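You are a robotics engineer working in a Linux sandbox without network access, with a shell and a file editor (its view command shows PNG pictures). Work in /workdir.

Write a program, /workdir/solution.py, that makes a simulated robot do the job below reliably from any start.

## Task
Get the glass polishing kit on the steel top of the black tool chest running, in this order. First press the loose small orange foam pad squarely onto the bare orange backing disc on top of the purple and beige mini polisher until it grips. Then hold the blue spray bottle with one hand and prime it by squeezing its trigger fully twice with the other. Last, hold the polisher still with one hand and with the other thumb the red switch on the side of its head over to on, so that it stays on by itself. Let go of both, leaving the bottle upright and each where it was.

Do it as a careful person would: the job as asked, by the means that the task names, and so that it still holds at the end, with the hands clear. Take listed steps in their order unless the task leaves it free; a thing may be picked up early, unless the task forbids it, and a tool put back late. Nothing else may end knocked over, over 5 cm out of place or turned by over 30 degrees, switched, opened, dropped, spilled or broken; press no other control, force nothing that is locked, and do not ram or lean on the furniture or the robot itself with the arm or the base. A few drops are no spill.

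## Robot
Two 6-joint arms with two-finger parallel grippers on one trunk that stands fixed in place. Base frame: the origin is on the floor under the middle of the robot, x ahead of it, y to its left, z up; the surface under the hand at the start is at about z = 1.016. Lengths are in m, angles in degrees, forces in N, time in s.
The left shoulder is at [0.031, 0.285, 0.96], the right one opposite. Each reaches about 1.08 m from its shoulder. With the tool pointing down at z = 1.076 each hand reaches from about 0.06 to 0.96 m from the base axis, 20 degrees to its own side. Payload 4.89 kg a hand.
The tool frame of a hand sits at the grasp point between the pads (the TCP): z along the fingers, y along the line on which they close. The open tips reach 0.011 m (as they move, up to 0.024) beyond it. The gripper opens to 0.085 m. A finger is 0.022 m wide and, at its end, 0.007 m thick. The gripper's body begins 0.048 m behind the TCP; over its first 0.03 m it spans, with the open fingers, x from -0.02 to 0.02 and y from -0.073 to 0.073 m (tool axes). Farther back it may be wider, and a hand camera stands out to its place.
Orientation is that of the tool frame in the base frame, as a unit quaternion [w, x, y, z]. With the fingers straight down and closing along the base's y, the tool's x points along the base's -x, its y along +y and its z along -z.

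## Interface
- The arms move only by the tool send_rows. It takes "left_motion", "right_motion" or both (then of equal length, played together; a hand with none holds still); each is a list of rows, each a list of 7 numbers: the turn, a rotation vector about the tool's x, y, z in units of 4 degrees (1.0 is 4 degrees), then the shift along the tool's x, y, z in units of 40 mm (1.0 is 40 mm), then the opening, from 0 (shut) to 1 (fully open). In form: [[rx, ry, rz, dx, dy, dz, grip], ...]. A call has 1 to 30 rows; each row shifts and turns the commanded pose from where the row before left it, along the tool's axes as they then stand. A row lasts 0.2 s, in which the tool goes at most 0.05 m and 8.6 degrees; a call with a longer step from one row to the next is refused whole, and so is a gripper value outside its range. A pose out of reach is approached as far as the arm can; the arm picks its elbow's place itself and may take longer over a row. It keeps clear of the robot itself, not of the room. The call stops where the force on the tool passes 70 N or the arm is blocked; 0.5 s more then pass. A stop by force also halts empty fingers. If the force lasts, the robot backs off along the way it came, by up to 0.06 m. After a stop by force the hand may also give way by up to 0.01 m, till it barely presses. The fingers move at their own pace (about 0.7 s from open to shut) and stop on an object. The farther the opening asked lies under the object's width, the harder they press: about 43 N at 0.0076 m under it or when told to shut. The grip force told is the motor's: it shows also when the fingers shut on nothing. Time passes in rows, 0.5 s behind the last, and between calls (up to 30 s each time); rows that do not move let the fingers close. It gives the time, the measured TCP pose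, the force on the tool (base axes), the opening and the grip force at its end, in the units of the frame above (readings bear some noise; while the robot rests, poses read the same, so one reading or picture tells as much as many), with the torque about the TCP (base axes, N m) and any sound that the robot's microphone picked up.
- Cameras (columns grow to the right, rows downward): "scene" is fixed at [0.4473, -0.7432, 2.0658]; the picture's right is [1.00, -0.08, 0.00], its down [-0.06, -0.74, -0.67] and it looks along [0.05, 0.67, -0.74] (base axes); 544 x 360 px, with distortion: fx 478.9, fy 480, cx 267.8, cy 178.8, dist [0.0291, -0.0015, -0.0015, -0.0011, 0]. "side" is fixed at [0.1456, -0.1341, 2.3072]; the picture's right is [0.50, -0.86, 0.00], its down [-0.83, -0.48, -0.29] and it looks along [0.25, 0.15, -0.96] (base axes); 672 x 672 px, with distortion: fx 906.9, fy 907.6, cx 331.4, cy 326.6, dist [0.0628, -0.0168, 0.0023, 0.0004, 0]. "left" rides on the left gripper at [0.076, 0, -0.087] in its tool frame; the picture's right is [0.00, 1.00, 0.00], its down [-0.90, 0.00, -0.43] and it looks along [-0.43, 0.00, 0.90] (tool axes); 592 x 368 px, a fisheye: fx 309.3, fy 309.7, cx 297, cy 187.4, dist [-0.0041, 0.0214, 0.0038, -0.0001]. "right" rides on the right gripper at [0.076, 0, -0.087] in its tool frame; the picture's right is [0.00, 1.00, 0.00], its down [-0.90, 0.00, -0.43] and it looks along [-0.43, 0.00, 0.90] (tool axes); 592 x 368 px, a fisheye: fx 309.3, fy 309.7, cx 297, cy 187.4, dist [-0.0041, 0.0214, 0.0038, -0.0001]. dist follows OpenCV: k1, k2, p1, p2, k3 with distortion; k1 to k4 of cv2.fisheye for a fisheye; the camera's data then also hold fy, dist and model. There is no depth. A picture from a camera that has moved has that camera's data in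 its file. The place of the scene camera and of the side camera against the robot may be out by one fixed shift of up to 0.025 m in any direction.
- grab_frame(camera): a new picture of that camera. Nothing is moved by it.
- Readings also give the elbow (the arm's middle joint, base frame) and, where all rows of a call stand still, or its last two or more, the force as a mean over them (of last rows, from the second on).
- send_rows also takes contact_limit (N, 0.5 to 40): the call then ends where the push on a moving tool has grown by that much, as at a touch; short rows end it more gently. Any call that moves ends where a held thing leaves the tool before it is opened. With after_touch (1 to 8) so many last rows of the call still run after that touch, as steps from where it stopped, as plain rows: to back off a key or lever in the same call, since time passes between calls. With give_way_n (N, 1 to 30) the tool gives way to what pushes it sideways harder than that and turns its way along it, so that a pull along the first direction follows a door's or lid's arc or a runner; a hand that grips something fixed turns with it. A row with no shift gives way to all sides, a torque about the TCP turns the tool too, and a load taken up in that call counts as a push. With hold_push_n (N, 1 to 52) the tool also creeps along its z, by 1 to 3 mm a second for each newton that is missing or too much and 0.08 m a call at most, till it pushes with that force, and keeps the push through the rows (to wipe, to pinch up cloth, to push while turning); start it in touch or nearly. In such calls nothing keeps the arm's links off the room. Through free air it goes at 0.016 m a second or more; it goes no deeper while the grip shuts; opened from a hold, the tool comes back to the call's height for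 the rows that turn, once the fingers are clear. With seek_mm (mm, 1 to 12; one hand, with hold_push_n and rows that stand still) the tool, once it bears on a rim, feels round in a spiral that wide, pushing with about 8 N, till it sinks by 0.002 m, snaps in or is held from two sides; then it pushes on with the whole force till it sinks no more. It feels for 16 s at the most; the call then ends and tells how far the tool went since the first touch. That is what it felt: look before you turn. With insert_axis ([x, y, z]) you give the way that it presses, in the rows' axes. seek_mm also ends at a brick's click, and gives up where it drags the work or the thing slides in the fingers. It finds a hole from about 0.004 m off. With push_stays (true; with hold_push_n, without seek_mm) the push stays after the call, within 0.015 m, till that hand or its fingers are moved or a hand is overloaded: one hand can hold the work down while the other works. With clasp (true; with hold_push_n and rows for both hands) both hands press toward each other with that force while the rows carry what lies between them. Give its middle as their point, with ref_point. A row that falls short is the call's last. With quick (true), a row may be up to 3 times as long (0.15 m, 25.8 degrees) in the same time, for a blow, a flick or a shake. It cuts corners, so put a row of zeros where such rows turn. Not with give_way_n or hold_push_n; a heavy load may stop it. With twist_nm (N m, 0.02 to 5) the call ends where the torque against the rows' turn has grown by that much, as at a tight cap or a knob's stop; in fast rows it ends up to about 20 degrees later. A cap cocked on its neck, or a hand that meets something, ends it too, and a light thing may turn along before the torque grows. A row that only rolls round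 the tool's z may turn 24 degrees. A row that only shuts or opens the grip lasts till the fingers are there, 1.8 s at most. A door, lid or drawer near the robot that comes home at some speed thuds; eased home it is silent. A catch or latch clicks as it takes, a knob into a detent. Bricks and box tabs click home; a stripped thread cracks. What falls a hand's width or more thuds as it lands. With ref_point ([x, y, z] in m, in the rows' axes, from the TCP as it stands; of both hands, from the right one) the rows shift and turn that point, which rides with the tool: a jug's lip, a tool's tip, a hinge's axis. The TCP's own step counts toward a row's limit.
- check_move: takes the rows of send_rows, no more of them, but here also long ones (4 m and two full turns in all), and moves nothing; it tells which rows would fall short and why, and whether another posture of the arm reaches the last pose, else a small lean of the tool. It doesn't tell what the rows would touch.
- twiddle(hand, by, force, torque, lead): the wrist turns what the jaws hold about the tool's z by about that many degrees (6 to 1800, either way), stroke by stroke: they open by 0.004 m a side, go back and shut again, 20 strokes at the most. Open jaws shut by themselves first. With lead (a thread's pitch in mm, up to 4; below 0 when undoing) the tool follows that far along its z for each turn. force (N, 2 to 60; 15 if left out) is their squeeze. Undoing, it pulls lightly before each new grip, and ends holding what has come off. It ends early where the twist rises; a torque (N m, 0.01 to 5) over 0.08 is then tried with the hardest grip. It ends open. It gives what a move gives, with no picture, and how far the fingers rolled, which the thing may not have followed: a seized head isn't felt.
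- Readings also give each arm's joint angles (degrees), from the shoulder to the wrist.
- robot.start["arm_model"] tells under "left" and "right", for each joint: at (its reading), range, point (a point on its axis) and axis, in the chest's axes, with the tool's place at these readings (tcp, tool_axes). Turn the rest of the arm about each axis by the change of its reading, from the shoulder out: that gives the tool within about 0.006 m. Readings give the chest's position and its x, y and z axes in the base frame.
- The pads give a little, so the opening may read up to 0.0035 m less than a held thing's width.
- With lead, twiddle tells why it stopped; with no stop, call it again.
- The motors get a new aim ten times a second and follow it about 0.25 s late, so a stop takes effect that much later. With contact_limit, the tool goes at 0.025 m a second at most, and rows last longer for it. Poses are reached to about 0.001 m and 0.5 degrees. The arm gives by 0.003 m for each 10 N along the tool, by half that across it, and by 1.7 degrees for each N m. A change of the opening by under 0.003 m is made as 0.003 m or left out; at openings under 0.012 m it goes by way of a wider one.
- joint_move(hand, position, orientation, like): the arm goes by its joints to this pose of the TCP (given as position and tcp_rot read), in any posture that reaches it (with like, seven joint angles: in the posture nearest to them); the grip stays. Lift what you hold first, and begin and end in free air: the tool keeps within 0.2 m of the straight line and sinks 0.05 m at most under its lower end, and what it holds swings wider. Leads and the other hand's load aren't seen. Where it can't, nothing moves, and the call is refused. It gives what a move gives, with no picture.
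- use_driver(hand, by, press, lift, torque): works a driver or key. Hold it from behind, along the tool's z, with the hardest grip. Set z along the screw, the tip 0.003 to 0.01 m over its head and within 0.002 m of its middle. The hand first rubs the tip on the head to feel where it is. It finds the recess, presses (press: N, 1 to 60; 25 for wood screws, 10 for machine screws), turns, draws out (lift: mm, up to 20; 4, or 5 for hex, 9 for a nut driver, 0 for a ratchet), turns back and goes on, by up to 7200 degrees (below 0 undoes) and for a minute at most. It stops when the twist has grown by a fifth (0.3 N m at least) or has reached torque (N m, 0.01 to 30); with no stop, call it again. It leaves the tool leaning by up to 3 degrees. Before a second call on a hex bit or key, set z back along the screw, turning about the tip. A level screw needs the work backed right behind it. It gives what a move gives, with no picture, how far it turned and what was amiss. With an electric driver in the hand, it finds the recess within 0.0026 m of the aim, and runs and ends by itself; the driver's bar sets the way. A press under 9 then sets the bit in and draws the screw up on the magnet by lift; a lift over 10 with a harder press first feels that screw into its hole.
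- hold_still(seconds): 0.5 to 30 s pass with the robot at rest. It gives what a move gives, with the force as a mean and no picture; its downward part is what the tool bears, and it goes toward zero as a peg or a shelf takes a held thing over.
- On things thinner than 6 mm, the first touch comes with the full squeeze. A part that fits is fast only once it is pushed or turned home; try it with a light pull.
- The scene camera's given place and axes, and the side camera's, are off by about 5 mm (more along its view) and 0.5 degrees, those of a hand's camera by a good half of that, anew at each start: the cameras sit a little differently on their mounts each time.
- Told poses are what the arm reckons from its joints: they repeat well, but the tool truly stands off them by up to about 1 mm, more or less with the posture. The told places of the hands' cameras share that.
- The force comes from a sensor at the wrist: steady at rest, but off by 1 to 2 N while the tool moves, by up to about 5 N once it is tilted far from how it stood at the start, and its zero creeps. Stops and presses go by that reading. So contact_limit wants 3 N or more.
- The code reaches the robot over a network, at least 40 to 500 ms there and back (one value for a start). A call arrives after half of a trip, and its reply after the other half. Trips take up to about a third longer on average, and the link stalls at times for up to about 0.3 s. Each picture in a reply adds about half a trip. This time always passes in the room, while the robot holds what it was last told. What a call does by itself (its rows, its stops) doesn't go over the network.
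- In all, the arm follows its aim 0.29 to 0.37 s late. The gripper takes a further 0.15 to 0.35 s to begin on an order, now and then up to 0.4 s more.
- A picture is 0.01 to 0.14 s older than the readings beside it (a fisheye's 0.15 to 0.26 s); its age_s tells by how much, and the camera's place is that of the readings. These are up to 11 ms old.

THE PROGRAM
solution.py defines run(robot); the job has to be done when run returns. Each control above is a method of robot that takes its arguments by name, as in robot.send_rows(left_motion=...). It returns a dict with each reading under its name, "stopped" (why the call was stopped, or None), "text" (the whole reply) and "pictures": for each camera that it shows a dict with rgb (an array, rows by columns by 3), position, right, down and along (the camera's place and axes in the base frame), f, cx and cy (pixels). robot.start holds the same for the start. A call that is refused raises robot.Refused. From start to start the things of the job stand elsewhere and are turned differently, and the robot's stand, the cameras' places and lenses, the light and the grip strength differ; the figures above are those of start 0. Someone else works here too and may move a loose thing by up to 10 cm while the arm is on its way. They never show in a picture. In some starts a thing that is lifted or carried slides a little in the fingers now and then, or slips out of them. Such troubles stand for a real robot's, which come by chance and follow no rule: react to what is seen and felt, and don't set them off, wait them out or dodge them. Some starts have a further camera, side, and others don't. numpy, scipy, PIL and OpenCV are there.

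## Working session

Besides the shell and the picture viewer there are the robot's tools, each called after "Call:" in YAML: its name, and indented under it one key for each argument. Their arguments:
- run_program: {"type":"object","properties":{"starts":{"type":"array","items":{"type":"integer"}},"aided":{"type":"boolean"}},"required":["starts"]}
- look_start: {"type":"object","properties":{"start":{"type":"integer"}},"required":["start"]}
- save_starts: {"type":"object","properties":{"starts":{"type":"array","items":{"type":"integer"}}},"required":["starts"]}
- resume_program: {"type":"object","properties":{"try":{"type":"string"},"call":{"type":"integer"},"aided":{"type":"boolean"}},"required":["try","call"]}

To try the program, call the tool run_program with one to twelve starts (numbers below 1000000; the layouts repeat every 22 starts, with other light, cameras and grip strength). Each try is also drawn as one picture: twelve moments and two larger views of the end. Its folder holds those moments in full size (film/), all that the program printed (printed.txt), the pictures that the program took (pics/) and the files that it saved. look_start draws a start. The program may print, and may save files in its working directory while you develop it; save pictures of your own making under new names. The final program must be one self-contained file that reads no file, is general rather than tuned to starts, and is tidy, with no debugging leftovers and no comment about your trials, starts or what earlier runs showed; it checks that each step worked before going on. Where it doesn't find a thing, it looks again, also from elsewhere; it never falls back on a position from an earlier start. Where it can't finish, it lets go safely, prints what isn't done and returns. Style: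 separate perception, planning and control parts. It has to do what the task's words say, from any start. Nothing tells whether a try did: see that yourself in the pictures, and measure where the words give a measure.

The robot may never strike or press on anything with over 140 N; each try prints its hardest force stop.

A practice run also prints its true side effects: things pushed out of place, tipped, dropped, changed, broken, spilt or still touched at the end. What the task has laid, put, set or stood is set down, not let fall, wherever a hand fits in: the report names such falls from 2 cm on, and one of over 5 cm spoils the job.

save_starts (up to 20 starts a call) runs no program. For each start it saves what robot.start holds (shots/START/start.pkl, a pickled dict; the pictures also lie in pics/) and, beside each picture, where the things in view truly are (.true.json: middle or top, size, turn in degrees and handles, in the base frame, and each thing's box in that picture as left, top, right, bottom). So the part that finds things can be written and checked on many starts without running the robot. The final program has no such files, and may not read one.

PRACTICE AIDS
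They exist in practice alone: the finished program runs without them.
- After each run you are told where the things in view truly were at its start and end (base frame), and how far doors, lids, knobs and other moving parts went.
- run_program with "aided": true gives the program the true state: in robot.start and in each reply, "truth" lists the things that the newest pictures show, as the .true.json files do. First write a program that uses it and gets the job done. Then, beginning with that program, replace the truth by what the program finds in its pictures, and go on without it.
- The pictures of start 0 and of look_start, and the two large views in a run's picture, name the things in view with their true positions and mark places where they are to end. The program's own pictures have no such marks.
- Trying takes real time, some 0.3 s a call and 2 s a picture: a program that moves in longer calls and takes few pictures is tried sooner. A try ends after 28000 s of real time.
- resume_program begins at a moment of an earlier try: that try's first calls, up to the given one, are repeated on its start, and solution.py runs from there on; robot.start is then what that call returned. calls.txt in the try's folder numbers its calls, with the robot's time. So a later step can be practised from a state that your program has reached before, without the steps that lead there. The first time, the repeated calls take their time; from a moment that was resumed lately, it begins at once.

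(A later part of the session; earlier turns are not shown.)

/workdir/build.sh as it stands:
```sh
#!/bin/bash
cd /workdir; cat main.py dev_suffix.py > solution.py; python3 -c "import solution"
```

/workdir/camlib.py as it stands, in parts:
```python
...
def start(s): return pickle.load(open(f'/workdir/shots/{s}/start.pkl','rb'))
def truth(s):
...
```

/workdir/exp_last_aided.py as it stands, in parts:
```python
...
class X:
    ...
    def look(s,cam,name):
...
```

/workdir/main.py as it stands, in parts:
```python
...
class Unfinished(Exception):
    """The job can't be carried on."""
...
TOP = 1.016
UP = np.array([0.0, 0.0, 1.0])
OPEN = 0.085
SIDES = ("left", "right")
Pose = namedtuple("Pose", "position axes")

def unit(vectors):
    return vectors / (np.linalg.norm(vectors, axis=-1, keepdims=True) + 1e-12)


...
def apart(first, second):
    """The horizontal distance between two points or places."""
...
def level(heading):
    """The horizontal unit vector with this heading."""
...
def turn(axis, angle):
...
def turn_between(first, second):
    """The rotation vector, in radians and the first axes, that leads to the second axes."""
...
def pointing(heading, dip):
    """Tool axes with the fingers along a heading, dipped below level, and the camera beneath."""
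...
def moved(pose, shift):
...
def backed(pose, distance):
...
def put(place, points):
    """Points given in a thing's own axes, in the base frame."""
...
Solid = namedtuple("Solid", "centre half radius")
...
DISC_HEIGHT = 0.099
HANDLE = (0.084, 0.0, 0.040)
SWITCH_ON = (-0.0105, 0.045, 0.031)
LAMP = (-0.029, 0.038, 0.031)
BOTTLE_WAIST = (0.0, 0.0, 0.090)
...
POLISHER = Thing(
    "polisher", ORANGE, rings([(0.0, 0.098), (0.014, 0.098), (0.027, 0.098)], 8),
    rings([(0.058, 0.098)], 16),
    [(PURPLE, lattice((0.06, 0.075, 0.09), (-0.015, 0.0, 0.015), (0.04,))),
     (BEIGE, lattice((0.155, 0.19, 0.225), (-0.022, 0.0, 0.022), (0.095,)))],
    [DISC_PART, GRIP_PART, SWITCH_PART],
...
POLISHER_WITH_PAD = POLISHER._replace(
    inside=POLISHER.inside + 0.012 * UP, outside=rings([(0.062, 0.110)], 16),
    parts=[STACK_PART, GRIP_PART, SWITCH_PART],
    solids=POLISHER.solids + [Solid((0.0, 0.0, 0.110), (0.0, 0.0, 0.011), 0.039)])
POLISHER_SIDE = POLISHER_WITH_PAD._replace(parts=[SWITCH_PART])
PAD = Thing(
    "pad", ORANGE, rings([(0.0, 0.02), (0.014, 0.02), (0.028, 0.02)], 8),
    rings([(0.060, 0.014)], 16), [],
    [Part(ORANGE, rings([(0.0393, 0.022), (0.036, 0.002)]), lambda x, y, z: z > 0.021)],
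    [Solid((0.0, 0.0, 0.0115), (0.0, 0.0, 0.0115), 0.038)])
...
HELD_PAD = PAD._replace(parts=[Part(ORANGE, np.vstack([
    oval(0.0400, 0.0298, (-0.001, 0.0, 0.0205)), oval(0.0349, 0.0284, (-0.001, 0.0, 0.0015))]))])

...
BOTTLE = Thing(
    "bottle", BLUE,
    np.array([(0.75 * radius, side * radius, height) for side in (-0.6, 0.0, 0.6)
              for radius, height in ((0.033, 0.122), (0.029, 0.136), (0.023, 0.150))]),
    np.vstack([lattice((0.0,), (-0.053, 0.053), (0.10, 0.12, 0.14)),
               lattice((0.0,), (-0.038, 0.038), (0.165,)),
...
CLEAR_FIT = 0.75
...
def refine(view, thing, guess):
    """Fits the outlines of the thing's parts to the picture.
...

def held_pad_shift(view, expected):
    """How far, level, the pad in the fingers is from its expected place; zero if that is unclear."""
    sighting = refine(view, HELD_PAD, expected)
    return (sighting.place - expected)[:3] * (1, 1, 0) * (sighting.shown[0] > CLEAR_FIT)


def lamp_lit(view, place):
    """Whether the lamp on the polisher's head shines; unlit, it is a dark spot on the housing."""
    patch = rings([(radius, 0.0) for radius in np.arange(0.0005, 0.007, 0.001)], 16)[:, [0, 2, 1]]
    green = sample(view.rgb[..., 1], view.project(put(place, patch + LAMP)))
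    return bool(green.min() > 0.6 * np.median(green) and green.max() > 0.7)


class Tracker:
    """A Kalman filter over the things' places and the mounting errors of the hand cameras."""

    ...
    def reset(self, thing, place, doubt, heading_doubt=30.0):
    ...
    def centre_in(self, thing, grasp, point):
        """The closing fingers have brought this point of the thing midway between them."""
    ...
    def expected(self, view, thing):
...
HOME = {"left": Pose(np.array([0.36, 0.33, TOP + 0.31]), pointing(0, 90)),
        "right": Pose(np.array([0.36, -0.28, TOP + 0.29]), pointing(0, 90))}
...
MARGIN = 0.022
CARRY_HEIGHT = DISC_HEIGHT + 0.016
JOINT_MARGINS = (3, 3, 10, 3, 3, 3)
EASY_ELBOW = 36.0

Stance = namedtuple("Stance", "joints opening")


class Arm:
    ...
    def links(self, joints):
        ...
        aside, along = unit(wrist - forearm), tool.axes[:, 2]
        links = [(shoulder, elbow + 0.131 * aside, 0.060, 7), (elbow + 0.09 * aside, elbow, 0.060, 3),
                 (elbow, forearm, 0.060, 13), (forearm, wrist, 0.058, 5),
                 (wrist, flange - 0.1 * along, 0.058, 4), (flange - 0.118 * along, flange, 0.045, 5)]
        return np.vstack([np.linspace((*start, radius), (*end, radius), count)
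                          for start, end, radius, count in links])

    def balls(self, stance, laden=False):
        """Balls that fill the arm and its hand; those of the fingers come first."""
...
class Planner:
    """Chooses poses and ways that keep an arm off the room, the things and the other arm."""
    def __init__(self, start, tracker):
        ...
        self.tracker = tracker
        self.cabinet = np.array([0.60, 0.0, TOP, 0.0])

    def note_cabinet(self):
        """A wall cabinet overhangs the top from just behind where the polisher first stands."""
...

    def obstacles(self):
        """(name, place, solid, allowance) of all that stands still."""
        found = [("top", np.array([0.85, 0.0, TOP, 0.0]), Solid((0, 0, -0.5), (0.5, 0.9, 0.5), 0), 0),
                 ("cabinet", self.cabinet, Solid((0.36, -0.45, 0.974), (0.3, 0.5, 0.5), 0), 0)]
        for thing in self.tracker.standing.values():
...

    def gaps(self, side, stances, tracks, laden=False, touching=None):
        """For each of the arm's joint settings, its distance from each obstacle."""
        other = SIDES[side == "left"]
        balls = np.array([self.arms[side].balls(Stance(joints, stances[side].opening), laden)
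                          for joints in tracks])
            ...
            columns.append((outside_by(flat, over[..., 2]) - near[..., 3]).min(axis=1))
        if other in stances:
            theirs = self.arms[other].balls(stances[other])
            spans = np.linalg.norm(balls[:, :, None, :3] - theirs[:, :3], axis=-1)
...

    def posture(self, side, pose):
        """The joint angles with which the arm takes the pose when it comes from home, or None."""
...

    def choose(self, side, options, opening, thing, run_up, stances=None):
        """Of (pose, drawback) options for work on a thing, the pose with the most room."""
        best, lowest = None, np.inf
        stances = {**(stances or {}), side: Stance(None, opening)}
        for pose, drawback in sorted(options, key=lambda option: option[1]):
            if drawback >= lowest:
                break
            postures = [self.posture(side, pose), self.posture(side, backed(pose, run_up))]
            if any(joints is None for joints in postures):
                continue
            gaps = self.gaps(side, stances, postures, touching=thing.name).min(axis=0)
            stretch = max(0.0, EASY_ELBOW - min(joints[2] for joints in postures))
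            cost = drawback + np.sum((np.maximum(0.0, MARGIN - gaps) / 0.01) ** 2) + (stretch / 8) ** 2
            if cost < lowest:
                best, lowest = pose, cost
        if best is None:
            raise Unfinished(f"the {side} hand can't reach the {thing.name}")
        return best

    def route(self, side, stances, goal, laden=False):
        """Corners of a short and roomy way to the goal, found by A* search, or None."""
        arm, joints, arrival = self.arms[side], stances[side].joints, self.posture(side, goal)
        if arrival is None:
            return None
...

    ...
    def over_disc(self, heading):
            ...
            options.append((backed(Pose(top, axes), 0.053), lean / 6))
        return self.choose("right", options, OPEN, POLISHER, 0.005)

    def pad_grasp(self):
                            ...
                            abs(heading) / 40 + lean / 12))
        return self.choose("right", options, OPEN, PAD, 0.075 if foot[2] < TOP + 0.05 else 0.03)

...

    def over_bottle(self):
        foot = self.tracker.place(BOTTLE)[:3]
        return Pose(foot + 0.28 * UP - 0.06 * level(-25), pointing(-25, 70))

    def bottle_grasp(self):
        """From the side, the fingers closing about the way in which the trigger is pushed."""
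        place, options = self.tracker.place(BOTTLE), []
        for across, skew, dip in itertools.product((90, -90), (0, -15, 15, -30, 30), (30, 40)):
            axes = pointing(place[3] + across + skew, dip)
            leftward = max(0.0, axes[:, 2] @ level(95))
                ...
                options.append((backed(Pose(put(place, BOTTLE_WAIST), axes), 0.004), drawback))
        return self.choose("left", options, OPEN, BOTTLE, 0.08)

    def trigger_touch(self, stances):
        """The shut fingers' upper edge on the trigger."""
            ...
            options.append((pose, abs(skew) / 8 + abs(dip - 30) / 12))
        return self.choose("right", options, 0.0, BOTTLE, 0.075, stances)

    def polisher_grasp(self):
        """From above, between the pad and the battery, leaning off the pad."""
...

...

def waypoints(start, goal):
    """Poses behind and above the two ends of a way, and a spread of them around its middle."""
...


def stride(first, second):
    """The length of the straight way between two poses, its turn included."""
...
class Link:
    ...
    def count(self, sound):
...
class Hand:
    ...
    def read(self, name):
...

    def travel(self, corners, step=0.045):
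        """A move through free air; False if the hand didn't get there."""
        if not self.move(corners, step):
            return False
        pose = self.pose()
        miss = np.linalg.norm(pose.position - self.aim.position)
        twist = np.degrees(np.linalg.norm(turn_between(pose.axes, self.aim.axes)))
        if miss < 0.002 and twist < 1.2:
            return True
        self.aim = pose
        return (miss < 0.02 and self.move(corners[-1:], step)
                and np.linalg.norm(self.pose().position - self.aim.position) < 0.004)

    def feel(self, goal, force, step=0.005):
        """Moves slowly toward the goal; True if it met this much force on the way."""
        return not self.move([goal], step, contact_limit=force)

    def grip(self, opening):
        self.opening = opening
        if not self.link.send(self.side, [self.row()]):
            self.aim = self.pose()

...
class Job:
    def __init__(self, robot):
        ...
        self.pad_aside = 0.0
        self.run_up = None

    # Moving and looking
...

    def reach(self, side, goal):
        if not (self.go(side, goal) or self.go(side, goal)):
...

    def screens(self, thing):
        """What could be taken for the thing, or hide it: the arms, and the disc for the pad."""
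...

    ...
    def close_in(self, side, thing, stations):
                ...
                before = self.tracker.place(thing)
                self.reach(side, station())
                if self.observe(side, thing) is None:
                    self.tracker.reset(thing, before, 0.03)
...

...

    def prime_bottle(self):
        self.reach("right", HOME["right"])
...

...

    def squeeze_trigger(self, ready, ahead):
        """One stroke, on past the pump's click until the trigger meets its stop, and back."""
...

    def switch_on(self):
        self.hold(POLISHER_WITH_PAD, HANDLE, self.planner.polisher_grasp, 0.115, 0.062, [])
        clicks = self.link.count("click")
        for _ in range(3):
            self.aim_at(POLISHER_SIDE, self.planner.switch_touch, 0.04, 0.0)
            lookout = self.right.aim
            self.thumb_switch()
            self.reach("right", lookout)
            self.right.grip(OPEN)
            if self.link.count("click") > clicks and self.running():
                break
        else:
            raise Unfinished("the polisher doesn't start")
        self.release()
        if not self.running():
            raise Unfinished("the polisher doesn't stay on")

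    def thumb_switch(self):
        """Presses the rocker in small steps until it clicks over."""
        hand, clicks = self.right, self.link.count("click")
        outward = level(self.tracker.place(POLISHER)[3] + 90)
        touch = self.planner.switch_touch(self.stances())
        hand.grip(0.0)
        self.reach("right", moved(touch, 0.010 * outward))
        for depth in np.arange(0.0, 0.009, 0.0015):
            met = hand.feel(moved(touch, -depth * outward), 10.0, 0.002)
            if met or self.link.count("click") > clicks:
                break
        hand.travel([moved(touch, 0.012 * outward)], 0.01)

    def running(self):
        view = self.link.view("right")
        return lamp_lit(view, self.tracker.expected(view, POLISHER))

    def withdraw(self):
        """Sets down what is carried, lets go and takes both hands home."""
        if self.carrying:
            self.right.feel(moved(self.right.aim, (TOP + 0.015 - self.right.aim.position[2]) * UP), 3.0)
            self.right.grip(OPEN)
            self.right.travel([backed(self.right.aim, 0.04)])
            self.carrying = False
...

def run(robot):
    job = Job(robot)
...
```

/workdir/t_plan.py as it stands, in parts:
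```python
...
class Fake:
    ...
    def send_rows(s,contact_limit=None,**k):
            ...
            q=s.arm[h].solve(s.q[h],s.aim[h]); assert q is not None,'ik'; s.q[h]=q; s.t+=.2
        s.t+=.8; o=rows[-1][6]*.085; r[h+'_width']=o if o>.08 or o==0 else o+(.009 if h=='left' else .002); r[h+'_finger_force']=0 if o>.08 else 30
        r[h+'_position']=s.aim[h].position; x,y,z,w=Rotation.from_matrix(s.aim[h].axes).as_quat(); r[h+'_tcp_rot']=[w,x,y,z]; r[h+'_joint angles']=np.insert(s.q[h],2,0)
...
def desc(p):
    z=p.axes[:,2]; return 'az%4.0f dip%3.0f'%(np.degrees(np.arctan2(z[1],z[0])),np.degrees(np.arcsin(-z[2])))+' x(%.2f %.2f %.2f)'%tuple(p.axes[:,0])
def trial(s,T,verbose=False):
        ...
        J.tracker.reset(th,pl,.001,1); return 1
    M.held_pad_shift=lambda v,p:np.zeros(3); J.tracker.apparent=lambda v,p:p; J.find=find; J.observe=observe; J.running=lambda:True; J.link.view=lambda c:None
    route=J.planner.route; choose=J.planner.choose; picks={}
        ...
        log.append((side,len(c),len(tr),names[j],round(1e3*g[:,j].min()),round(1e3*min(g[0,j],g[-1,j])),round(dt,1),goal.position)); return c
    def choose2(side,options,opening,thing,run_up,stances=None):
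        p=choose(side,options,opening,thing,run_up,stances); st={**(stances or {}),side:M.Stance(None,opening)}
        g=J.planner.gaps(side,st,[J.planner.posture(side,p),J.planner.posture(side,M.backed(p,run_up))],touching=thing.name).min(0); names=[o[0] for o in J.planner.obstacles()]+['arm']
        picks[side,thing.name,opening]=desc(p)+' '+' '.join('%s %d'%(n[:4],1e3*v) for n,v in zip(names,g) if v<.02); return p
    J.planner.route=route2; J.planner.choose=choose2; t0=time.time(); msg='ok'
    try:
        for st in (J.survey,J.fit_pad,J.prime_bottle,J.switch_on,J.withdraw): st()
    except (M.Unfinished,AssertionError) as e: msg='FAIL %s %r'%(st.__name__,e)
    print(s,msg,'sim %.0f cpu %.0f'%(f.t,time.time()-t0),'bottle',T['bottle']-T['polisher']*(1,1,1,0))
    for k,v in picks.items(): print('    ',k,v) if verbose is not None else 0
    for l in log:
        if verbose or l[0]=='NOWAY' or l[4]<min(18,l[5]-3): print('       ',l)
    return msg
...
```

```bash
cd /workdir && cp main.py main_v3.py && cat > /tmp/ed.py <<'EOF'
s=open('main.py').read()
def rep(a,b,n=1):
    global s
    assert s.count(a)==n,(s.count(a),a)
    s=s.replace(a,b)
def between(a,b,new):
    global s
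    i=s.index(a); j=s.index(b,i); s=s[:i]+new+s[j:]
rep('''def unit(vectors):''','''def other(side):
    return SIDES[1 - SIDES.index(side)]


def unit(vectors):''')
rep("(-0.001, 0.0, 0.0205)","(-0.0015, 0.0, 0.0205)"); rep("(-0.001, 0.0, 0.0015)","(-0.0015, 0.0, 0.0015)")
between('''def held_pad_shift(''','''def lamp_lit(''','''def held_pad_shift(view, expected):
    """How far, level, the pad in the fingers is from its expected place; zero if that is unclear.

    Across the closing line the picture is vaguer than the grasp, so there only a slide counts.
    """
    sighting = refine(view, HELD_PAD, expected)
    if sighting.shown[0] < CLEAR_FIT:
        return np.zeros(3)
    across, closing = level(expected[3]), level(expected[3] + 90)
    shift = (sighting.place - expected)[:3]
    slide = shift @ across if abs(shift @ across) > 0.002 else 0.0
    return slide * across + (shift @ closing) * closing


''')
rep("HANDLE = (0.084, 0.0, 0.040)\nSWITCH_ON = (-0.0105, 0.045, 0.031)","HANDLE = (0.084, 0.0, 0.030)\nSWITCH_ON = (-0.009, 0.045, 0.031)")
rep("JOINT_MARGINS = (3, 3, 10, 3, 3, 3)","JOINT_MARGINS = (3, 3, 10, 3, 30, 3)")
rep('''Stance = namedtuple("Stance", "joints opening")
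''','''MAST = Solid((-0.105, 0.0, 1.0), (0.015, 0.0, 1.0), 0.045)

Stance = namedtuple("Stance", "joints opening")
Choice = namedtuple("Choice", "pose cost")
''')
between('''        links = [(shoulder''','''        return np.vstack([np.linspace''','''        links = [(shoulder, elbow + 0.131 * aside, 0.060, 7),
                 (elbow + 0.09 * aside, elbow, 0.060, 3),
                 (elbow, forearm, 0.060, 13),
                 (forearm, wrist, 0.046, 5),
                 (wrist, flange - 0.1 * along, 0.046, 4),
                 (flange - 0.118 * along, flange, 0.043, 5)]
''')
rep('''        self.cabinet = np.array([0.60, 0.0, TOP, 0.0])
''','''        self.cabinet = np.array([0.60, 0.0, TOP, 0.0])
        self.barred = {side: [] for side in SIDES}
''')
rep('''    def obstacles(self):''','''    def bar(self, side, pose):
        """The hand didn't get to this pose, so it is not to be turned this way again."""
        self.barred[side].append(pose.axes)

    def obstacles(self):''')
rep('''(0.3, 0.5, 0.5), 0), 0)]''','''(0.3, 0.5, 0.5), 0), 0),
                 ("mast", np.zeros(4), MAST, 0)]''')
rep('''        other = SIDES[side == "left"]
''','')
rep('''        if other in stances:
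            theirs = self.arms[other].balls(stances[other])''','''        if other(side) in stances:
            theirs = self.arms[other(side)].balls(stances[other(side)])''')
between('''    def choose(self''','''    def route(''','''    def choose(self, side, options, opening, thing, run_up, stances=None):
        """Of (pose, drawback) options for work on a thing, the one with the most room."""
        best = Choice(None, np.inf)
        stances = {**(stances or {}), side: Stance(None, opening)}
        for pose, drawback in sorted(options, key=lambda option: option[1]):
            if drawback >= best.cost:
                break
            if any(np.abs(pose.axes - axes).max() < 0.06 for axes in self.barred[side]):
                continue
            postures = [self.posture(side, pose), self.posture(side, backed(pose, run_up))]
            if any(joints is None for joints in postures):
                continue
            gaps = self.gaps(side, stances, postures, touching=thing.name).min(axis=0)
            crowding = np.sum((np.maximum(0.0, MARGIN - gaps) / 0.012) ** 3)
            stretch = max(0.0, EASY_ELBOW - min(joints[2] for joints in postures))
            cost = drawback + crowding + (stretch / 8) ** 2
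            if cost < best.cost:
                best = Choice(pose, cost)
        if best.pose is None:
            raise Unfinished(f"the {side} hand can't reach the {thing.name}")
        return best

''')
rep('''OPEN, POLISHER, 0.005)''','''OPEN, POLISHER, 0.005).pose''')
rep('''        return self.choose("right", options, OPEN, PAD, 0.075 if foot[2] < TOP + 0.05 else 0.03)''',
'''        run_up = 0.075 if foot[2] < TOP + 0.05 else 0.03
        return self.choose("right", options, OPEN, PAD, run_up).pose''')
between('''    def over_bottle(self):''','''    def bottle_grasp(''','''    def over_bottle(self):
        """Looking down on the bottle from higher than its head."""
        top, options = self.tracker.place(BOTTLE)[:3] + 0.28 * UP, []
        for heading, dip in itertools.product((-25, 0, -50), (70, 60)):
            options.append((Pose(top - 0.06 * level(heading), pointing(heading, dip)),
                            abs(heading + 25) / 25 + (70 - dip) / 10))
        return self.choose("left", options, OPEN, BOTTLE, 0.005).pose

''')
rep('''OPEN, BOTTLE, 0.08)''','''OPEN, BOTTLE, 0.08).pose''')
rep('''BOTTLE, 0.075, stances)''','''BOTTLE, 0.075, stances).pose''')
between('''    def polisher_grasp(self):''','''def waypoints(''','''    def polisher_holder(self):
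        """The hand to hold the polisher with, so that both arms have the most room."""
        def cost(side):
            try:
                grasp = self.polisher_grasp(side)
                stances = {side: Stance(self.posture(side, grasp.pose), 0.06)}
                return grasp.cost + self.switch_touch(other(side), stances).cost
            except Unfinished:
                return np.inf

        return min(SIDES, key=cost)

    def polisher_grasp(self, side):
        """From above, between pad and battery, leaning off the pad and off the other hand's place."""
        place, options, thumb = self.tracker.place(POLISHER), [], other(side)
        for flip, lean, roll in itertools.product((0, 180), (10, 5), (0, 8, -8, 16, -16)):
            axes = (turn(level(place[3]), roll) @ turn(level(place[3] + 90), lean)
                    @ pointing(place[3] + flip, 90))
            options.append((backed(Pose(put(place, HANDLE), axes), 0.010), (roll / 14) ** 2))
        stances = {thumb: Stance(self.posture(thumb, self.switch_touch(thumb, {}).pose), 0.0)}
        return self.choose(side, options, OPEN, POLISHER, 0.115, stances)

    def switch_touch(self, side, stances):
        """The leading corner of the shut fingers on the half of the rocker that switches on."""
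        place, options = self.tracker.place(POLISHER), []
        skews = (15, 25, 8) if side == "right" else (-15, -25, -8, 8, 15)
        for skew, dip in itertools.product(skews, (55, 48)):
            axes = pointing(place[3] - 90 + skew, dip)
            corner = (-0.011, -0.007 * np.sign(skew), 0.024)
            options.append((Pose(put(place, SWITCH_ON) - axes @ corner, axes),
                            abs(skew - skews[0]) / 30 + (55 - dip) / 14))
        return self.choose(side, options, 0.0, POLISHER, 0.04, stances)


''')
between('''    def travel(self''','''    def feel(''','''    def travel(self, corners, step=0.045):
        """A move through free air; False if the hand didn't get there."""
        if not self.move(corners, step):
            return False
        twist = np.degrees(np.linalg.norm(turn_between(self.pose().axes, self.aim.axes)))
        if self.miss() < 0.002 and twist < 1.2:
            return True
        near, self.aim = self.miss() < 0.02, self.pose()
        return near and self.move(corners[-1:], step) and self.arrived()

    def miss(self):
        return np.linalg.norm(self.pose().position - self.aim.position)

    def arrived(self):
        """Whether the hand is at its aim; if not, the aim is taken back to where the hand is."""
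        if self.miss() < 0.004:
            return True
        self.aim = self.pose()
        return False

''')
rep('''        self.run_up = None
''','''        self.holder, self.run_up = None, None
''')
between('''    def reach(self, side, goal):''','''    def screens(''','''    def attain(self, side, goal):
        """Tries twice for the goal; failing that, has the planner choose otherwise from now on."""
        if self.go(side, goal) or self.go(side, goal):
            return True
        self.planner.bar(side, goal)
        return False

    def reach(self, side, goal):
        if not self.attain(side, goal):
            raise Unfinished(f"the {side} hand has no clear way")

''')
rep('''                self.reach(side, station())
                if self.observe(side, thing) is None:''','''                if not self.attain(side, station()):
                    break
                if self.observe(side, thing) is None:''')
between('''    def prime_bottle(self):''','''    def squeeze_trigger(''','''    def hold(self, side, thing, point, grasp, distance, width, stations):
        """Closes a hand on the thing where it stands."""
        hand = self.hands[side]
        for _ in range(4):
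            self.close_in(side, thing, stations + [lambda: backed(grasp(), distance)])
            goal = grasp()
            if not self.attain(side, backed(goal, distance - 0.005)):
                continue
            self.holder, self.run_up = hand, backed(goal, distance)
            touched = hand.feel(goal, 5.0)
            if not hand.arrived():
                self.planner.bar(side, goal)
            elif not touched:
                hand.grip(width - 0.010)
                if hand.grips(width - 0.006, width + 0.005, 12.0):
                    self.tracker.centre_in(thing, goal, point)
                    return
            self.release()
        raise Unfinished(f"the {thing.name} can't be held")

    def release(self):
        """Opens the holding hand and takes it back the way it came."""
        hand, self.holder = self.holder, None
        hand.grip(OPEN)
        hand.travel([self.run_up], 0.02)

    def aim_at(self, side, thing, touch, distance, rise):
        """Measures the held thing from in front of where it is touched; gives the touch's pose."""
        for _ in range(4):
            before = touch()
            if not self.attain(side, moved(backed(before, distance), rise * UP)):
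                continue
            if self.observe(side, thing) is None:
                distance += 0.02
            elif stride(before, touch()) < 0.012:
                break
        return touch()

    def prime_bottle(self):
        self.reach("right", HOME["right"])
        self.hold("left", BOTTLE, BOTTLE_WAIST, self.planner.bottle_grasp, 0.08, 0.070,
                  [self.planner.over_bottle])
        strokes = 0
        for _ in range(4):
            touch = self.aim_at("right", BOTTLE, lambda: self.planner.trigger_touch(self.stances()),
                                0.075, 0.025)
            ahead = level(self.tracker.place(BOTTLE)[3])
            ready = moved(touch, 0.018 * ahead)
            if not self.attain("right", moved(ready, 0.015 * ahead)):
                continue
            self.right.grip(0.0)
            self.right.travel([ready])
            while strokes < 2 and self.squeeze_trigger(ready, ahead):
                strokes += 1
            self.right.travel([moved(ready, 0.03 * ahead)])
            self.right.grip(OPEN)
            if strokes == 2:
                break
        else:
            raise Unfinished(f"the trigger was squeezed fully {strokes} times")
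        self.reach("right", HOME["right"])
        self.release()
        held_at = self.tracker.place(BOTTLE)
        if self.observe("left", BOTTLE) is None or apart(held_at, self.tracker.place(BOTTLE)) > 0.006:
            self.close_in("left", BOTTLE, [self.planner.over_bottle])
        self.reach("left", HOME["left"])

''')
between('''    def switch_on(self):''','''def run(''','''    def switch_on(self):
        side, clicks = self.planner.polisher_holder(), self.link.count("click")
        thumb = self.hands[other(side)]
        self.hold(side, POLISHER_WITH_PAD, HANDLE, lambda: self.planner.polisher_grasp(side).pose,
                  0.115, 0.062, [])
        for aside in (0.0, 0.003, -0.003, 0.0):
            touch = self.aim_at(thumb.side, POLISHER_SIDE,
                                lambda: self.planner.switch_touch(thumb.side, self.stances()).pose,
                                0.04, 0.0)
            self.thumb_switch(thumb, moved(touch, aside * level(self.tracker.place(POLISHER)[3])))
            if self.link.count("click") > clicks and self.running(thumb.side):
                break
        else:
            raise Unfinished("the polisher doesn't start")
        self.release()
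        if not self.running(thumb.side):
            raise Unfinished("the polisher doesn't stay on")

    def thumb_switch(self, hand, touch):
        """Presses the rocker in small steps until it clicks over, and comes back to look."""
        lookout, clicks = hand.aim, self.link.count("click")
        outward = level(self.tracker.place(POLISHER)[3] + 90)
        hand.grip(0.0)
        if self.attain(hand.side, moved(touch, 0.010 * outward)):
            for depth in np.arange(0.0, 0.010, 0.0015):
                met = hand.feel(moved(touch, -depth * outward), 10.0, 0.002)
                if met or self.link.count("click") > clicks:
                    break
            hand.travel([moved(touch, 0.012 * outward)], 0.01)
        self.reach(hand.side, lookout)
        hand.grip(OPEN)

    def running(self, side):
        view = self.link.view(side)
        return lamp_lit(view, self.tracker.expected(view, POLISHER))

    def withdraw(self):
        """Sets down what is carried, lets go and takes both hands home."""
        if self.carrying:
            hand, self.carrying = self.right, False
            hand.feel(moved(hand.aim, (TOP + 0.015 - hand.aim.position[2]) * UP), 3.0)
            hand.grip(OPEN)
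            hand.travel([backed(hand.aim, 0.04)])
        if self.holder:
            self.release()
        away = sorted(SIDES, key=lambda side: self.hands[side].aim.position[2])
        for _ in range(2):
            away = [side for side in away if not self.go(side, HOME[side])]
        for side in away:
            print(f"The {side} hand has no clear way home.")


''')
open('main.py','w').write(s)
s=open('t_plan.py').read()
rep("J.running=lambda:True","J.running=lambda s:True")
rep("        p=choose(side,options,opening,thing,run_up,stances);","        ch=choose(side,options,opening,thing,run_up,stances); p=ch.pose;")
rep("for n,v in zip(names,g) if v<.02); return p","for n,v in zip(names,g) if v<.02); return ch")
rep("        for st in (J.survey,J.fit_pad,J.prime_bottle,J.switch_on,J.withdraw): st()","""        ph=J.planner.polisher_holder
        def ph2():
            r=ph(); [picks.pop(k) for k in list(picks) if k[1]=='polisher']; return r
        J.planner.polisher_holder=ph2
        for st in (J.survey,J.fit_pad,J.prime_bottle,J.switch_on,J.withdraw): st()""")
rep("""' x(%.2f %.2f %.2f)'%tuple(p.axes[:,0])""","' cam%+.0f'%p.axes[1,0]")
rep("""    for k,v in picks.items(): print('    ',k,v) if verbose is not None else 0""","""    print('    ',' | '.join('%s-%s %s'%(k[0][0],k[1][:3],v) for k,v in picks.items() if verbose or k[1]!='pad'))""")
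rep("        if verbose or l[0]=='NOWAY' or l[4]<min(18,l[5]-3)","        if verbose or l[0]=='NOWAY' or l[4]<min(15,l[5]-3)")
open('t_plan.py','w').write(s)
EOF
python /tmp/ed.py && ./build.sh && cat > plan_all.sh <<'EOF'
#!/bin/bash
cd /workdir; python t_plan.py $(seq 0 2 21) > /tmp/plan0.txt 2>&1 & python t_plan.py $(seq 1 2 21) > /tmp/plan1.txt 2>&1; wait; cat /tmp/plan0.txt /tmp/plan1.txt
EOF
chmod +x plan_all.sh; ./plan_all.sh | cut -c1-250 | sed 's/  */ /g'
```

```text
0 FAIL switch_on Unfinished("the polisher can't be held") sim 140 cpu 3 bottle [ -0.126 0.325 0. 215. ]
 l-bot az -55 dip 30 cam+0 bott 6 bott 17 | r-bot az 35 dip 30 cam-0 | l-pol az -15 dip 55 cam+0 | r-pol az -90 dip 80 cam-1 poli 11 poli 11
2 ok sim 124 cpu 2 bottle [ -0.1 0.307 0. 285. ]
 l-bot az 15 dip 30 cam-0 bott 6 bott 17 | r-bot az 105 dip 30 cam-0 | r-pol az 15 dip 55 cam-0 | l-pol az-148 dip 81 cam+1 poli 8 poli 8 bott 9
4 ok sim 122 cpu 2 bottle [ -0.17 0.242 0. 287. ]
 l-bot az 2 dip 30 cam-0 bott 6 bott 17 | r-bot az 107 dip 30 cam-0 | r-pol az 15 dip 55 cam-0 | l-pol az -90 dip 80 cam-1 poli 11 poli 11
6 ok sim 122 cpu 3 bottle [ -0.104 0.239 0. 245. ]
 l-bot az -25 dip 30 cam+0 bott 6 bott 17 | r-bot az 65 dip 30 cam-0 | r-pol az 15 dip 55 cam-0 | l-pol az-128 dip 77 cam-1 poli 10 poli 9 bott 5
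8 FAIL switch_on Unfinished("the polisher can't be held") sim 137 cpu 3 bottle [ -0.112 0.306 0. 260. ]
 l-bot az -10 dip 30 cam+0 bott 6 bott 17 | r-bot az 80 dip 30 cam-0 | l-pol az -15 dip 55 cam+0 | r-pol az -90 dip 80 cam-1 poli 11 poli 11
10 FAIL switch_on Unfinished("the polisher can't be held") sim 140 cpu 3 bottle [ -0.133 0.342 0. 237. ]
 l-bot az -33 dip 30 cam+0 bott 6 bott 17 | r-bot az 57 dip 30 cam-0 | l-pol az -15 dip 55 cam+0 | r-pol az -90 dip 80 cam-1 poli 11 poli 11
12 ok sim 121 cpu 2 bottle [ -0.03 0.435 0. 256. ]
 l-bot az -14 dip 30 cam+0 bott 6 bott 17 | r-bot az 76 dip 30 cam-0 | r-pol az 15 dip 55 cam-0 | l-pol az -90 dip 80 cam-1 poli 11 poli 11
14 ok sim 124 cpu 5 bottle [ -0.093 0.207 0. 280. ]
 l-bot az 10 dip 30 cam-0 bott 6 bott 17 | r-bot az 100 dip 36 cam-1 poli 17 | r-pol az 15 dip 55 cam-0 | l-pol az-128 dip 77 cam-1 poli 10 poli 9 bott 15
16 ok sim 119 cpu 3 bottle [ -0.128 0.306 0. 235. ]
 l-bot az -50 dip 30 cam+0 bott 6 bott 17 | r-bot az 55 dip 30 cam-0 | r-pol az 15 dip 55 cam-0 | l-pol az-128 dip 77 cam-1 poli 10 poli 9 bott 14
18 FAIL switch_on Unfinished("the polisher can't be held") sim 142 cpu 3 bottle [ -0.05 0.36 0. 279. ]
 l-bot az 9 dip 30 cam-0 bott 6 bott 17 | r-bot az 99 dip 30 cam-0 | l-pol az -15 dip 55 cam+0 | r-pol az -52 dip 77 cam-1 poli 10 poli 8 arm 8
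20 ok sim 122 cpu 2 bottle [ -0.131 0.264 0. 228. ]
 l-bot az -42 dip 30 cam+0 bott 6 bott 17 | r-bot az 48 dip 30 cam-0 | r-pol az 15 dip 55 cam-0 | l-pol az-128 dip 77 cam-1 poli 10 poli 9 bott 8
1 ok sim 123 cpu 2 bottle [ 0.035 0.438 0. 272. ]
 l-bot az 2 dip 30 cam-0 bott 6 bott 17 | r-bot az 82 dip 30 cam-0 poli 16 | r-pol az 15 dip 55 cam-0 | l-pol az -90 dip 80 cam-1 poli 11 poli 11
3 ok sim 120 cpu 3 bottle [ -0.14 0.282 0. 230. ]
 l-bot az -40 dip 30 cam+0 bott 6 bott 17 | r-bot az 50 dip 30 cam-0 | r-pol az 15 dip 55 cam-0 | l-pol az-128 dip 77 cam-1 poli 10 poli 9 bott 4
5 ok sim 120 cpu 2 bottle [ -0.126 0.277 0. 227. ]
 l-bot az -43 dip 30 cam+0 mast 16 bott 6 bott 17 | r-bot az 47 dip 30 cam-0 | r-pol az 15 dip 55 cam-0 | l-pol az-128 dip 77 cam-1 poli 10 poli 9 bott 10
7 FAIL switch_on Unfinished("the polisher can't be held") sim 140 cpu 3 bottle [ -0.061 0.391 0. 269. ]
 l-bot az -1 dip 30 cam+0 bott 6 bott 17 | r-bot az 89 dip 30 cam-0 | l-pol az -15 dip 55 cam+0 | r-pol az -90 dip 80 cam-1 poli 11 poli 11
9 ok sim 120 cpu 2 bottle [ -0.039 0.432 0. 269. ]
 l-bot az -1 dip 30 cam+0 bott 6 bott 17 | r-bot az 89 dip 30 cam-0 poli 15 | r-pol az 15 dip 55 cam-0 | l-pol az -90 dip 80 cam-1 poli 11 poli 11
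11 ok sim 120 cpu 3 bottle [ -0.171 0.305 0. 273. ]
 l-bot az 3 dip 30 cam-0 bott 6 bott 17 | r-bot az 93 dip 30 cam-0 | r-pol az 15 dip 55 cam-0 | l-pol az -90 dip 80 cam-1 poli 11 poli 11 bott 10
13 ok sim 126 cpu 5 bottle [ -0.101 0.205 0. 282. ]
 l-bot az 12 dip 30 cam-0 bott 6 bott 17 | r-bot az 102 dip 36 cam-1 poli 16 | r-pol az 15 dip 55 cam-0 | l-pol az-128 dip 77 cam-1 poli 10 poli 9 bott 16
15 FAIL switch_on Unfinished("the polisher can't be held") sim 140 cpu 3 bottle [ -0.114 0.348 0. 252. ]
 l-bot az -18 dip 30 cam+0 bott 6 bott 17 | r-bot az 72 dip 30 cam-0 | l-pol az -15 dip 55 cam+0 | r-pol az -90 dip 85 cam+1 poli 10 poli 19 poli 7
17 FAIL switch_on Unfinished("the polisher can't be held") sim 139 cpu 3 bottle [ -0.061 0.346 0. 258. ]
 l-bot az -12 dip 30 cam+0 bott 6 bott 17 | r-bot az 78 dip 30 cam-0 | l-pol az -15 dip 55 cam+0 top 19 | r-pol az -90 dip 85 cam+1 poli 10 poli 19 poli 7
19 FAIL switch_on Unfinished("the polisher can't be held") sim 141 cpu 3 bottle [ -0.134 0.338 0. 262. ]
 l-bot az -8 dip 30 cam+0 bott 6 bott 17 | r-bot az 82 dip 30 cam-0 | l-pol az -15 dip 55 cam+0 top 19 | r-pol az -90 dip 85 cam+1 poli 10 poli 19 poli 7
21 ok sim 120 cpu 2 bottle [ 0.028 0.401 0. 284. ]
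 l-bot az 14 dip 30 cam-0 bott 6 bott 17 | r-bot az 104 dip 30 cam-0 | r-pol az 15 dip 55 cam-0 | l-pol az -90 dip 80 cam-1 poli 11 poli 11
```

```bash
cd /workdir && sed -i "s/o+(.009 if h=='left' else .002)/o+(.002 if abs(o-.058)<1e-4 else .009)/" t_plan.py && cat > t_hold.py <<'EOF'
import main as M, camlib as C, numpy as np, itertools, sys
from main import *
from t_spot import true_places
from t_plan import desc
for s in map(int,sys.argv[1:]):
    T=true_places(C.truth(s)); tr=Tracker(); pl=Planner(C.start(s),tr)
    for th in (POLISHER_WITH_PAD,BOTTLE): tr.reset(th,T[th.name],.001,1)
    pl.note_cabinet(); names=[o[0] for o in pl.obstacles()]+['arm']
    def G(side,p,op,ru,st):
        g=pl.gaps(side,{**st,side:Stance(None,op)},[pl.posture(side,p),pl.posture(side,backed(p,ru))],touching='polisher').min(0); return ' '.join('%s %d'%(n[:3],1e3*v) for n,v in zip(names,g) if v<.02)
    o=[]
    for side in SIDES:
        g=pl.polisher_grasp(side); st={side:Stance(pl.posture(side,g.pose),.06)}; t=pl.switch_touch(other(side),st)
        o.append('%s %.1f+%.1f %s %s; %s %s'%(side[0].upper() if side==pl.polisher_holder() else side[0],g.cost,t.cost,desc(g.pose),G(side,g.pose,OPEN,.115,{}),desc(t.pose)[:13],G(other(side),t.pose,0.,.04,st)))
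    print(s,' || '.join(o))
EOF
python t_hold.py 0 2 3 4 5 6 11 13 14 16 18 20 | sed 's/  */ /g'
```

```text
0 l 3.2+0.0 az-128 dip 77 cam-1 pol 10 pol 9 bot 11; az 15 dip 55 || R 1.3+0.0 az -90 dip 80 cam-1 pol 11 pol 11; az -15 dip 55 
2 L 4.4+0.0 az-148 dip 81 cam+1 pol 8 pol 8 bot 9; az 15 dip 55 || r 4.6+0.2 az -52 dip 77 cam-1 pol 10 pol 9; az -8 dip 55 arm 19
3 L 5.7+0.0 az-128 dip 77 cam-1 pol 10 pol 9 bot 4; az 15 dip 55 || r 29.9+1.5 az-148 dip 81 cam+1 pol 8 pol 8; az 8 dip 48 top 18 arm 15
4 L 1.3+0.0 az -90 dip 80 cam-1 pol 11 pol 11; az 15 dip 55 || r 2.3+3.4 az -90 dip 80 cam-1 pol 11 pol 11; az 8 dip 48 top 18 bot 6
5 L 3.3+0.0 az-128 dip 77 cam-1 pol 10 pol 9 bot 10; az 15 dip 55 || r 2.4+1.0 az -90 dip 80 cam-1 pol 11 pol 11; az -8 dip 48 top 18 bot 14
6 L 5.2+0.0 az-128 dip 77 cam-1 pol 10 pol 9 bot 5; az 15 dip 55 || r 6.6+0.5 az -32 dip 81 cam+1 pol 8 pol 19 pol 8; az -15 dip 48 top 18
11 L 2.2+0.0 az -90 dip 80 cam-1 pol 11 pol 11 bot 10; az 15 dip 55 || r 2.4+0.9 az -90 dip 80 cam-1 pol 11 pol 11; az -8 dip 48 top 18 bot 16
13 L 4.8+0.0 az-128 dip 77 cam-1 pol 10 pol 9 bot 16; az 15 dip 55 || r 7.5+0.5 az -52 dip 77 cam-1 pol 10 pol 8 bot 5; az -15 dip 48 top 18
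14 L 4.9+0.0 az-128 dip 77 cam-1 pol 10 pol 9 bot 15; az 15 dip 55 || r 7.3+0.5 az -52 dip 77 cam-1 pol 10 pol 8 bot 6; az -15 dip 48 top 18
16 L 2.7+0.0 az-128 dip 77 cam-1 pol 10 pol 9 bot 14; az 15 dip 55 || r 2.6+0.1 az -90 dip 85 cam+1 pol 10 pol 19 pol 7; az -15 dip 55 bot 16
18 l 6.6+0.0 az -90 dip 85 cam+1 pol 10 pol 19 pol 7 bot 2; az 15 dip 55 || R 4.9+0.5 az -52 dip 77 cam-1 pol 10 pol 8; az -15 dip 48 top 18
20 L 4.0+0.0 az-128 dip 77 cam-1 pol 10 pol 9 bot 8; az 15 dip 55 || r 18.3+1.3 az -90 dip 85 cam+1 pol 10 pol 19 pol 7; az 8 dip 48 top 18
```

```bash
cd /workdir && cat > /tmp/ed.py <<'EOF'
s=open('main.py').read()
def rep(a,b,n=1):
    global s
    assert s.count(a)==n,(s.count(a),a)
    s=s.replace(a,b)
def between(a,b,new):
    global s
    i=s.index(a); j=s.index(b,i); s=s[:i]+new+s[j:]
rep("(elbow, forearm, 0.060, 13)","(elbow, forearm, 0.063, 14)")
rep('''    def choose(self, side, options, opening, thing, run_up, stances=None):
        """Of (pose, drawback) options for work on a thing, the one with the most room."""''',
'''    def choose(self, side, options, opening, thing, run_up, stances=None, sequel=None):
        """Of (pose, drawback) options for work on a thing, the one with the most room.

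        `sequel(joints)` is the cost of what the other arm has to do meanwhile.
        """''')
rep('''            if cost < best.cost:
''','''            if sequel and cost < best.cost:
                cost += sequel(postures[0])
            if cost < best.cost:
''')
between('''    def polisher_holder(self):''','''def waypoints(''','''    def polisher_holder(self):
        """The hand to hold the polisher with, so that both arms have the most room."""
        return min(SIDES, key=lambda side: cost_of(self.polisher_grasp, side))

    def polisher_grasp(self, side):
        """From above, between pad and battery, leaning off the pad."""
        place, options = self.tracker.place(POLISHER), []
        for flip, lean, roll in itertools.product((0, 180), (10, 5), (0, 8, -8, 16, -16)):
            axes = (turn(level(place[3]), roll) @ turn(level(place[3] + 90), lean)
                    @ pointing(place[3] + flip, 90))
            options.append((backed(Pose(put(place, HANDLE), axes), 0.010), (roll / 14) ** 2))
        return self.choose(side, options, OPEN, POLISHER, 0.115, sequel=lambda joints: cost_of(
            self.switch_touch, other(side), {side: Stance(joints, 0.06)}))

    def switch_touch(self, side, stances):
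        """The leading corner of the shut fingers on the half of the rocker that switches on."""
        place, options = self.tracker.place(POLISHER), []
        skews = (15, 25, 8) if side == "right" else (-15, -25, -8, 0, 8)
        for skew, dip in itertools.product(skews, (55, 48)):
            axes = pointing(place[3] - 90 + skew, dip)
            corner = (-0.011, -0.007 if skew > 0 else 0.007, 0.024)
            options.append((Pose(put(place, SWITCH_ON) - axes @ corner, axes),
                            abs(skew - skews[0]) / 30 + (55 - dip) / 14))
        return self.choose(side, options, 0.0, POLISHER, 0.04, stances)


def cost_of(choose, *arguments):
    try:
        return choose(*arguments).cost
    except Unfinished:
        return np.inf


''')
open('main.py','w').write(s)
s=open('t_plan.py').read()
rep("def choose2(side,options,opening,thing,run_up,stances=None):","def choose2(side,options,opening,thing,run_up,stances=None,sequel=None):")
rep("ch=choose(side,options,opening,thing,run_up,stances);","ch=choose(side,options,opening,thing,run_up,stances,sequel);")
open('t_plan.py','w').write(s)
EOF
python /tmp/ed.py && ./build.sh && ./plan_all.sh | sed 's/  */ /g; s/ bott 6 bott 17//; s/ cam[+-][01]//g; s/bottle \[.*//' | tr '\n' ' ' | sed 's/ \([0-9]* \(ok\|FAIL\)\)/\n\1/g' | sort -n | cut -c1-330
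```

```text
0 ok sim 122 cpu 3   l-bot az -55 dip 30 | r-bot az 35 dip 30 | l-pol az -15 dip 55 | r-pol az -90 dip 80 poli 11 poli 11
1 ok sim 123 cpu 2   l-bot az 2 dip 30 | r-bot az 82 dip 30 poli 16 | r-pol az 15 dip 55 | l-pol az -90 dip 80 poli 11 poli 11
2 ok sim 123 cpu 3   l-bot az 15 dip 30 | r-bot az 105 dip 30 | l-pol az -15 dip 48 top 18 | r-pol az -32 dip 81 poli 8 poli 19 poli 8
3 ok sim 120 cpu 4   l-bot az -40 dip 30 | r-bot az 50 dip 30 | l-pol az 0 dip 48 top 18 bott 17 arm 19 | r-pol az -90 dip 85 poli 10 poli 19 poli 7
4 ok sim 122 cpu 3   l-bot az 2 dip 30 | r-bot az 107 dip 30 | r-pol az 15 dip 55 | l-pol az -90 dip 80 poli 11 poli 11
5 ok sim 120 cpu 3   l-bot az -43 dip 30 mast 16 | r-bot az 47 dip 30 | l-pol az 0 dip 48 top 18 | r-pol az -90 dip 80 poli 11 poli 11
6 ok sim 122 cpu 3   l-bot az -25 dip 30 | r-bot az 65 dip 30 | r-pol az 15 dip 55 | l-pol az-128 dip 77 poli 10 poli 9 bott 2
7 ok sim 121 cpu 2   l-bot az -1 dip 30 | r-bot az 89 dip 30 | l-pol az -15 dip 55 | r-pol az -90 dip 80 poli 11 poli 11
8 ok sim 119 cpu 2   l-bot az -10 dip 30 | r-bot az 80 dip 30 | l-pol az -15 dip 55 bott 19 | r-pol az -90 dip 80 poli 11 poli 11
9 ok sim 120 cpu 2   l-bot az -1 dip 30 | r-bot az 89 dip 30 poli 15 | r-pol az 15 dip 55 | l-pol az -90 dip 80 poli 11 poli 11
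10 ok sim 122 cpu 2   l-bot az -33 dip 30 | r-bot az 57 dip 30 | l-pol az -15 dip 55 | r-pol az -90 dip 80 poli 11 poli 11
11 ok sim 120 cpu 3   l-bot az 3 dip 30 | r-bot az 93 dip 30 | l-pol az 0 dip 48 top 18 | r-pol az -90 dip 80 poli 11 poli 11
12 ok sim 121 cpu 2   l-bot az -14 dip 30 | r-bot az 76 dip 30 | r-pol az 15 dip 55 | l-pol az -90 dip 80 poli 11 poli 11
13 ok sim 125 cpu 3   l-bot az 12 dip 30 | r-bot az 102 dip 36 poli 16 | l-pol az -15 dip 48 top 18 | r-pol az -32 dip 81 poli 8 poli 19 poli 8
14 ok sim 124 cpu 3   l-bot az 10 dip 30 | r-bot az 100 dip 36 poli 17 | l-pol az -15 dip 48 top 18 | r-pol az -32 dip 81 poli 8 poli 19 poli 8 bott 17 bott 17
15 ok sim 122 cpu 3   l-bot az -18 dip 30 | r-bot az 72 dip 30 | l-pol az -15 dip 48 top 18 | r-pol az -52 dip 77 poli 10 poli 8
16 ok sim 119 cpu 3   l-bot az -50 dip 30 | r-bot az 55 dip 30 | l-pol az -8 dip 55 | r-pol az -52 dip 77 poli 10 poli 9
17 ok sim 120 cpu 2   l-bot az -12 dip 30 | r-bot az 78 dip 30 | l-pol az -15 dip 55 top 19 | r-pol az -90 dip 85 poli 10 poli 19 poli 7
18 ok sim 123 cpu 3   l-bot az 9 dip 30 | r-bot az 99 dip 30 | l-pol az -15 dip 48 top 18 | r-pol az -32 dip 81 poli 8 poli 19 poli 8
19 ok sim 122 cpu 2   l-bot az -8 dip 30 | r-bot az 82 dip 30 | l-pol az -15 dip 55 top 19 | r-pol az -90 dip 85 poli 10 poli 19 poli 7
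20 ok sim 122 cpu 4   l-bot az -42 dip 30 | r-bot az 48 dip 30 | l-pol az 0 dip 48 top 18 bott 19 | r-pol az -90 dip 85 poli 10 poli 19 poli 7
21 ok sim 120 cpu 2   l-bot az 14 dip 30 | r-bot az 104 dip 30 | r-pol az 15 dip 55 | l-pol az -90 dip 80 poli 11 poli 11 
```

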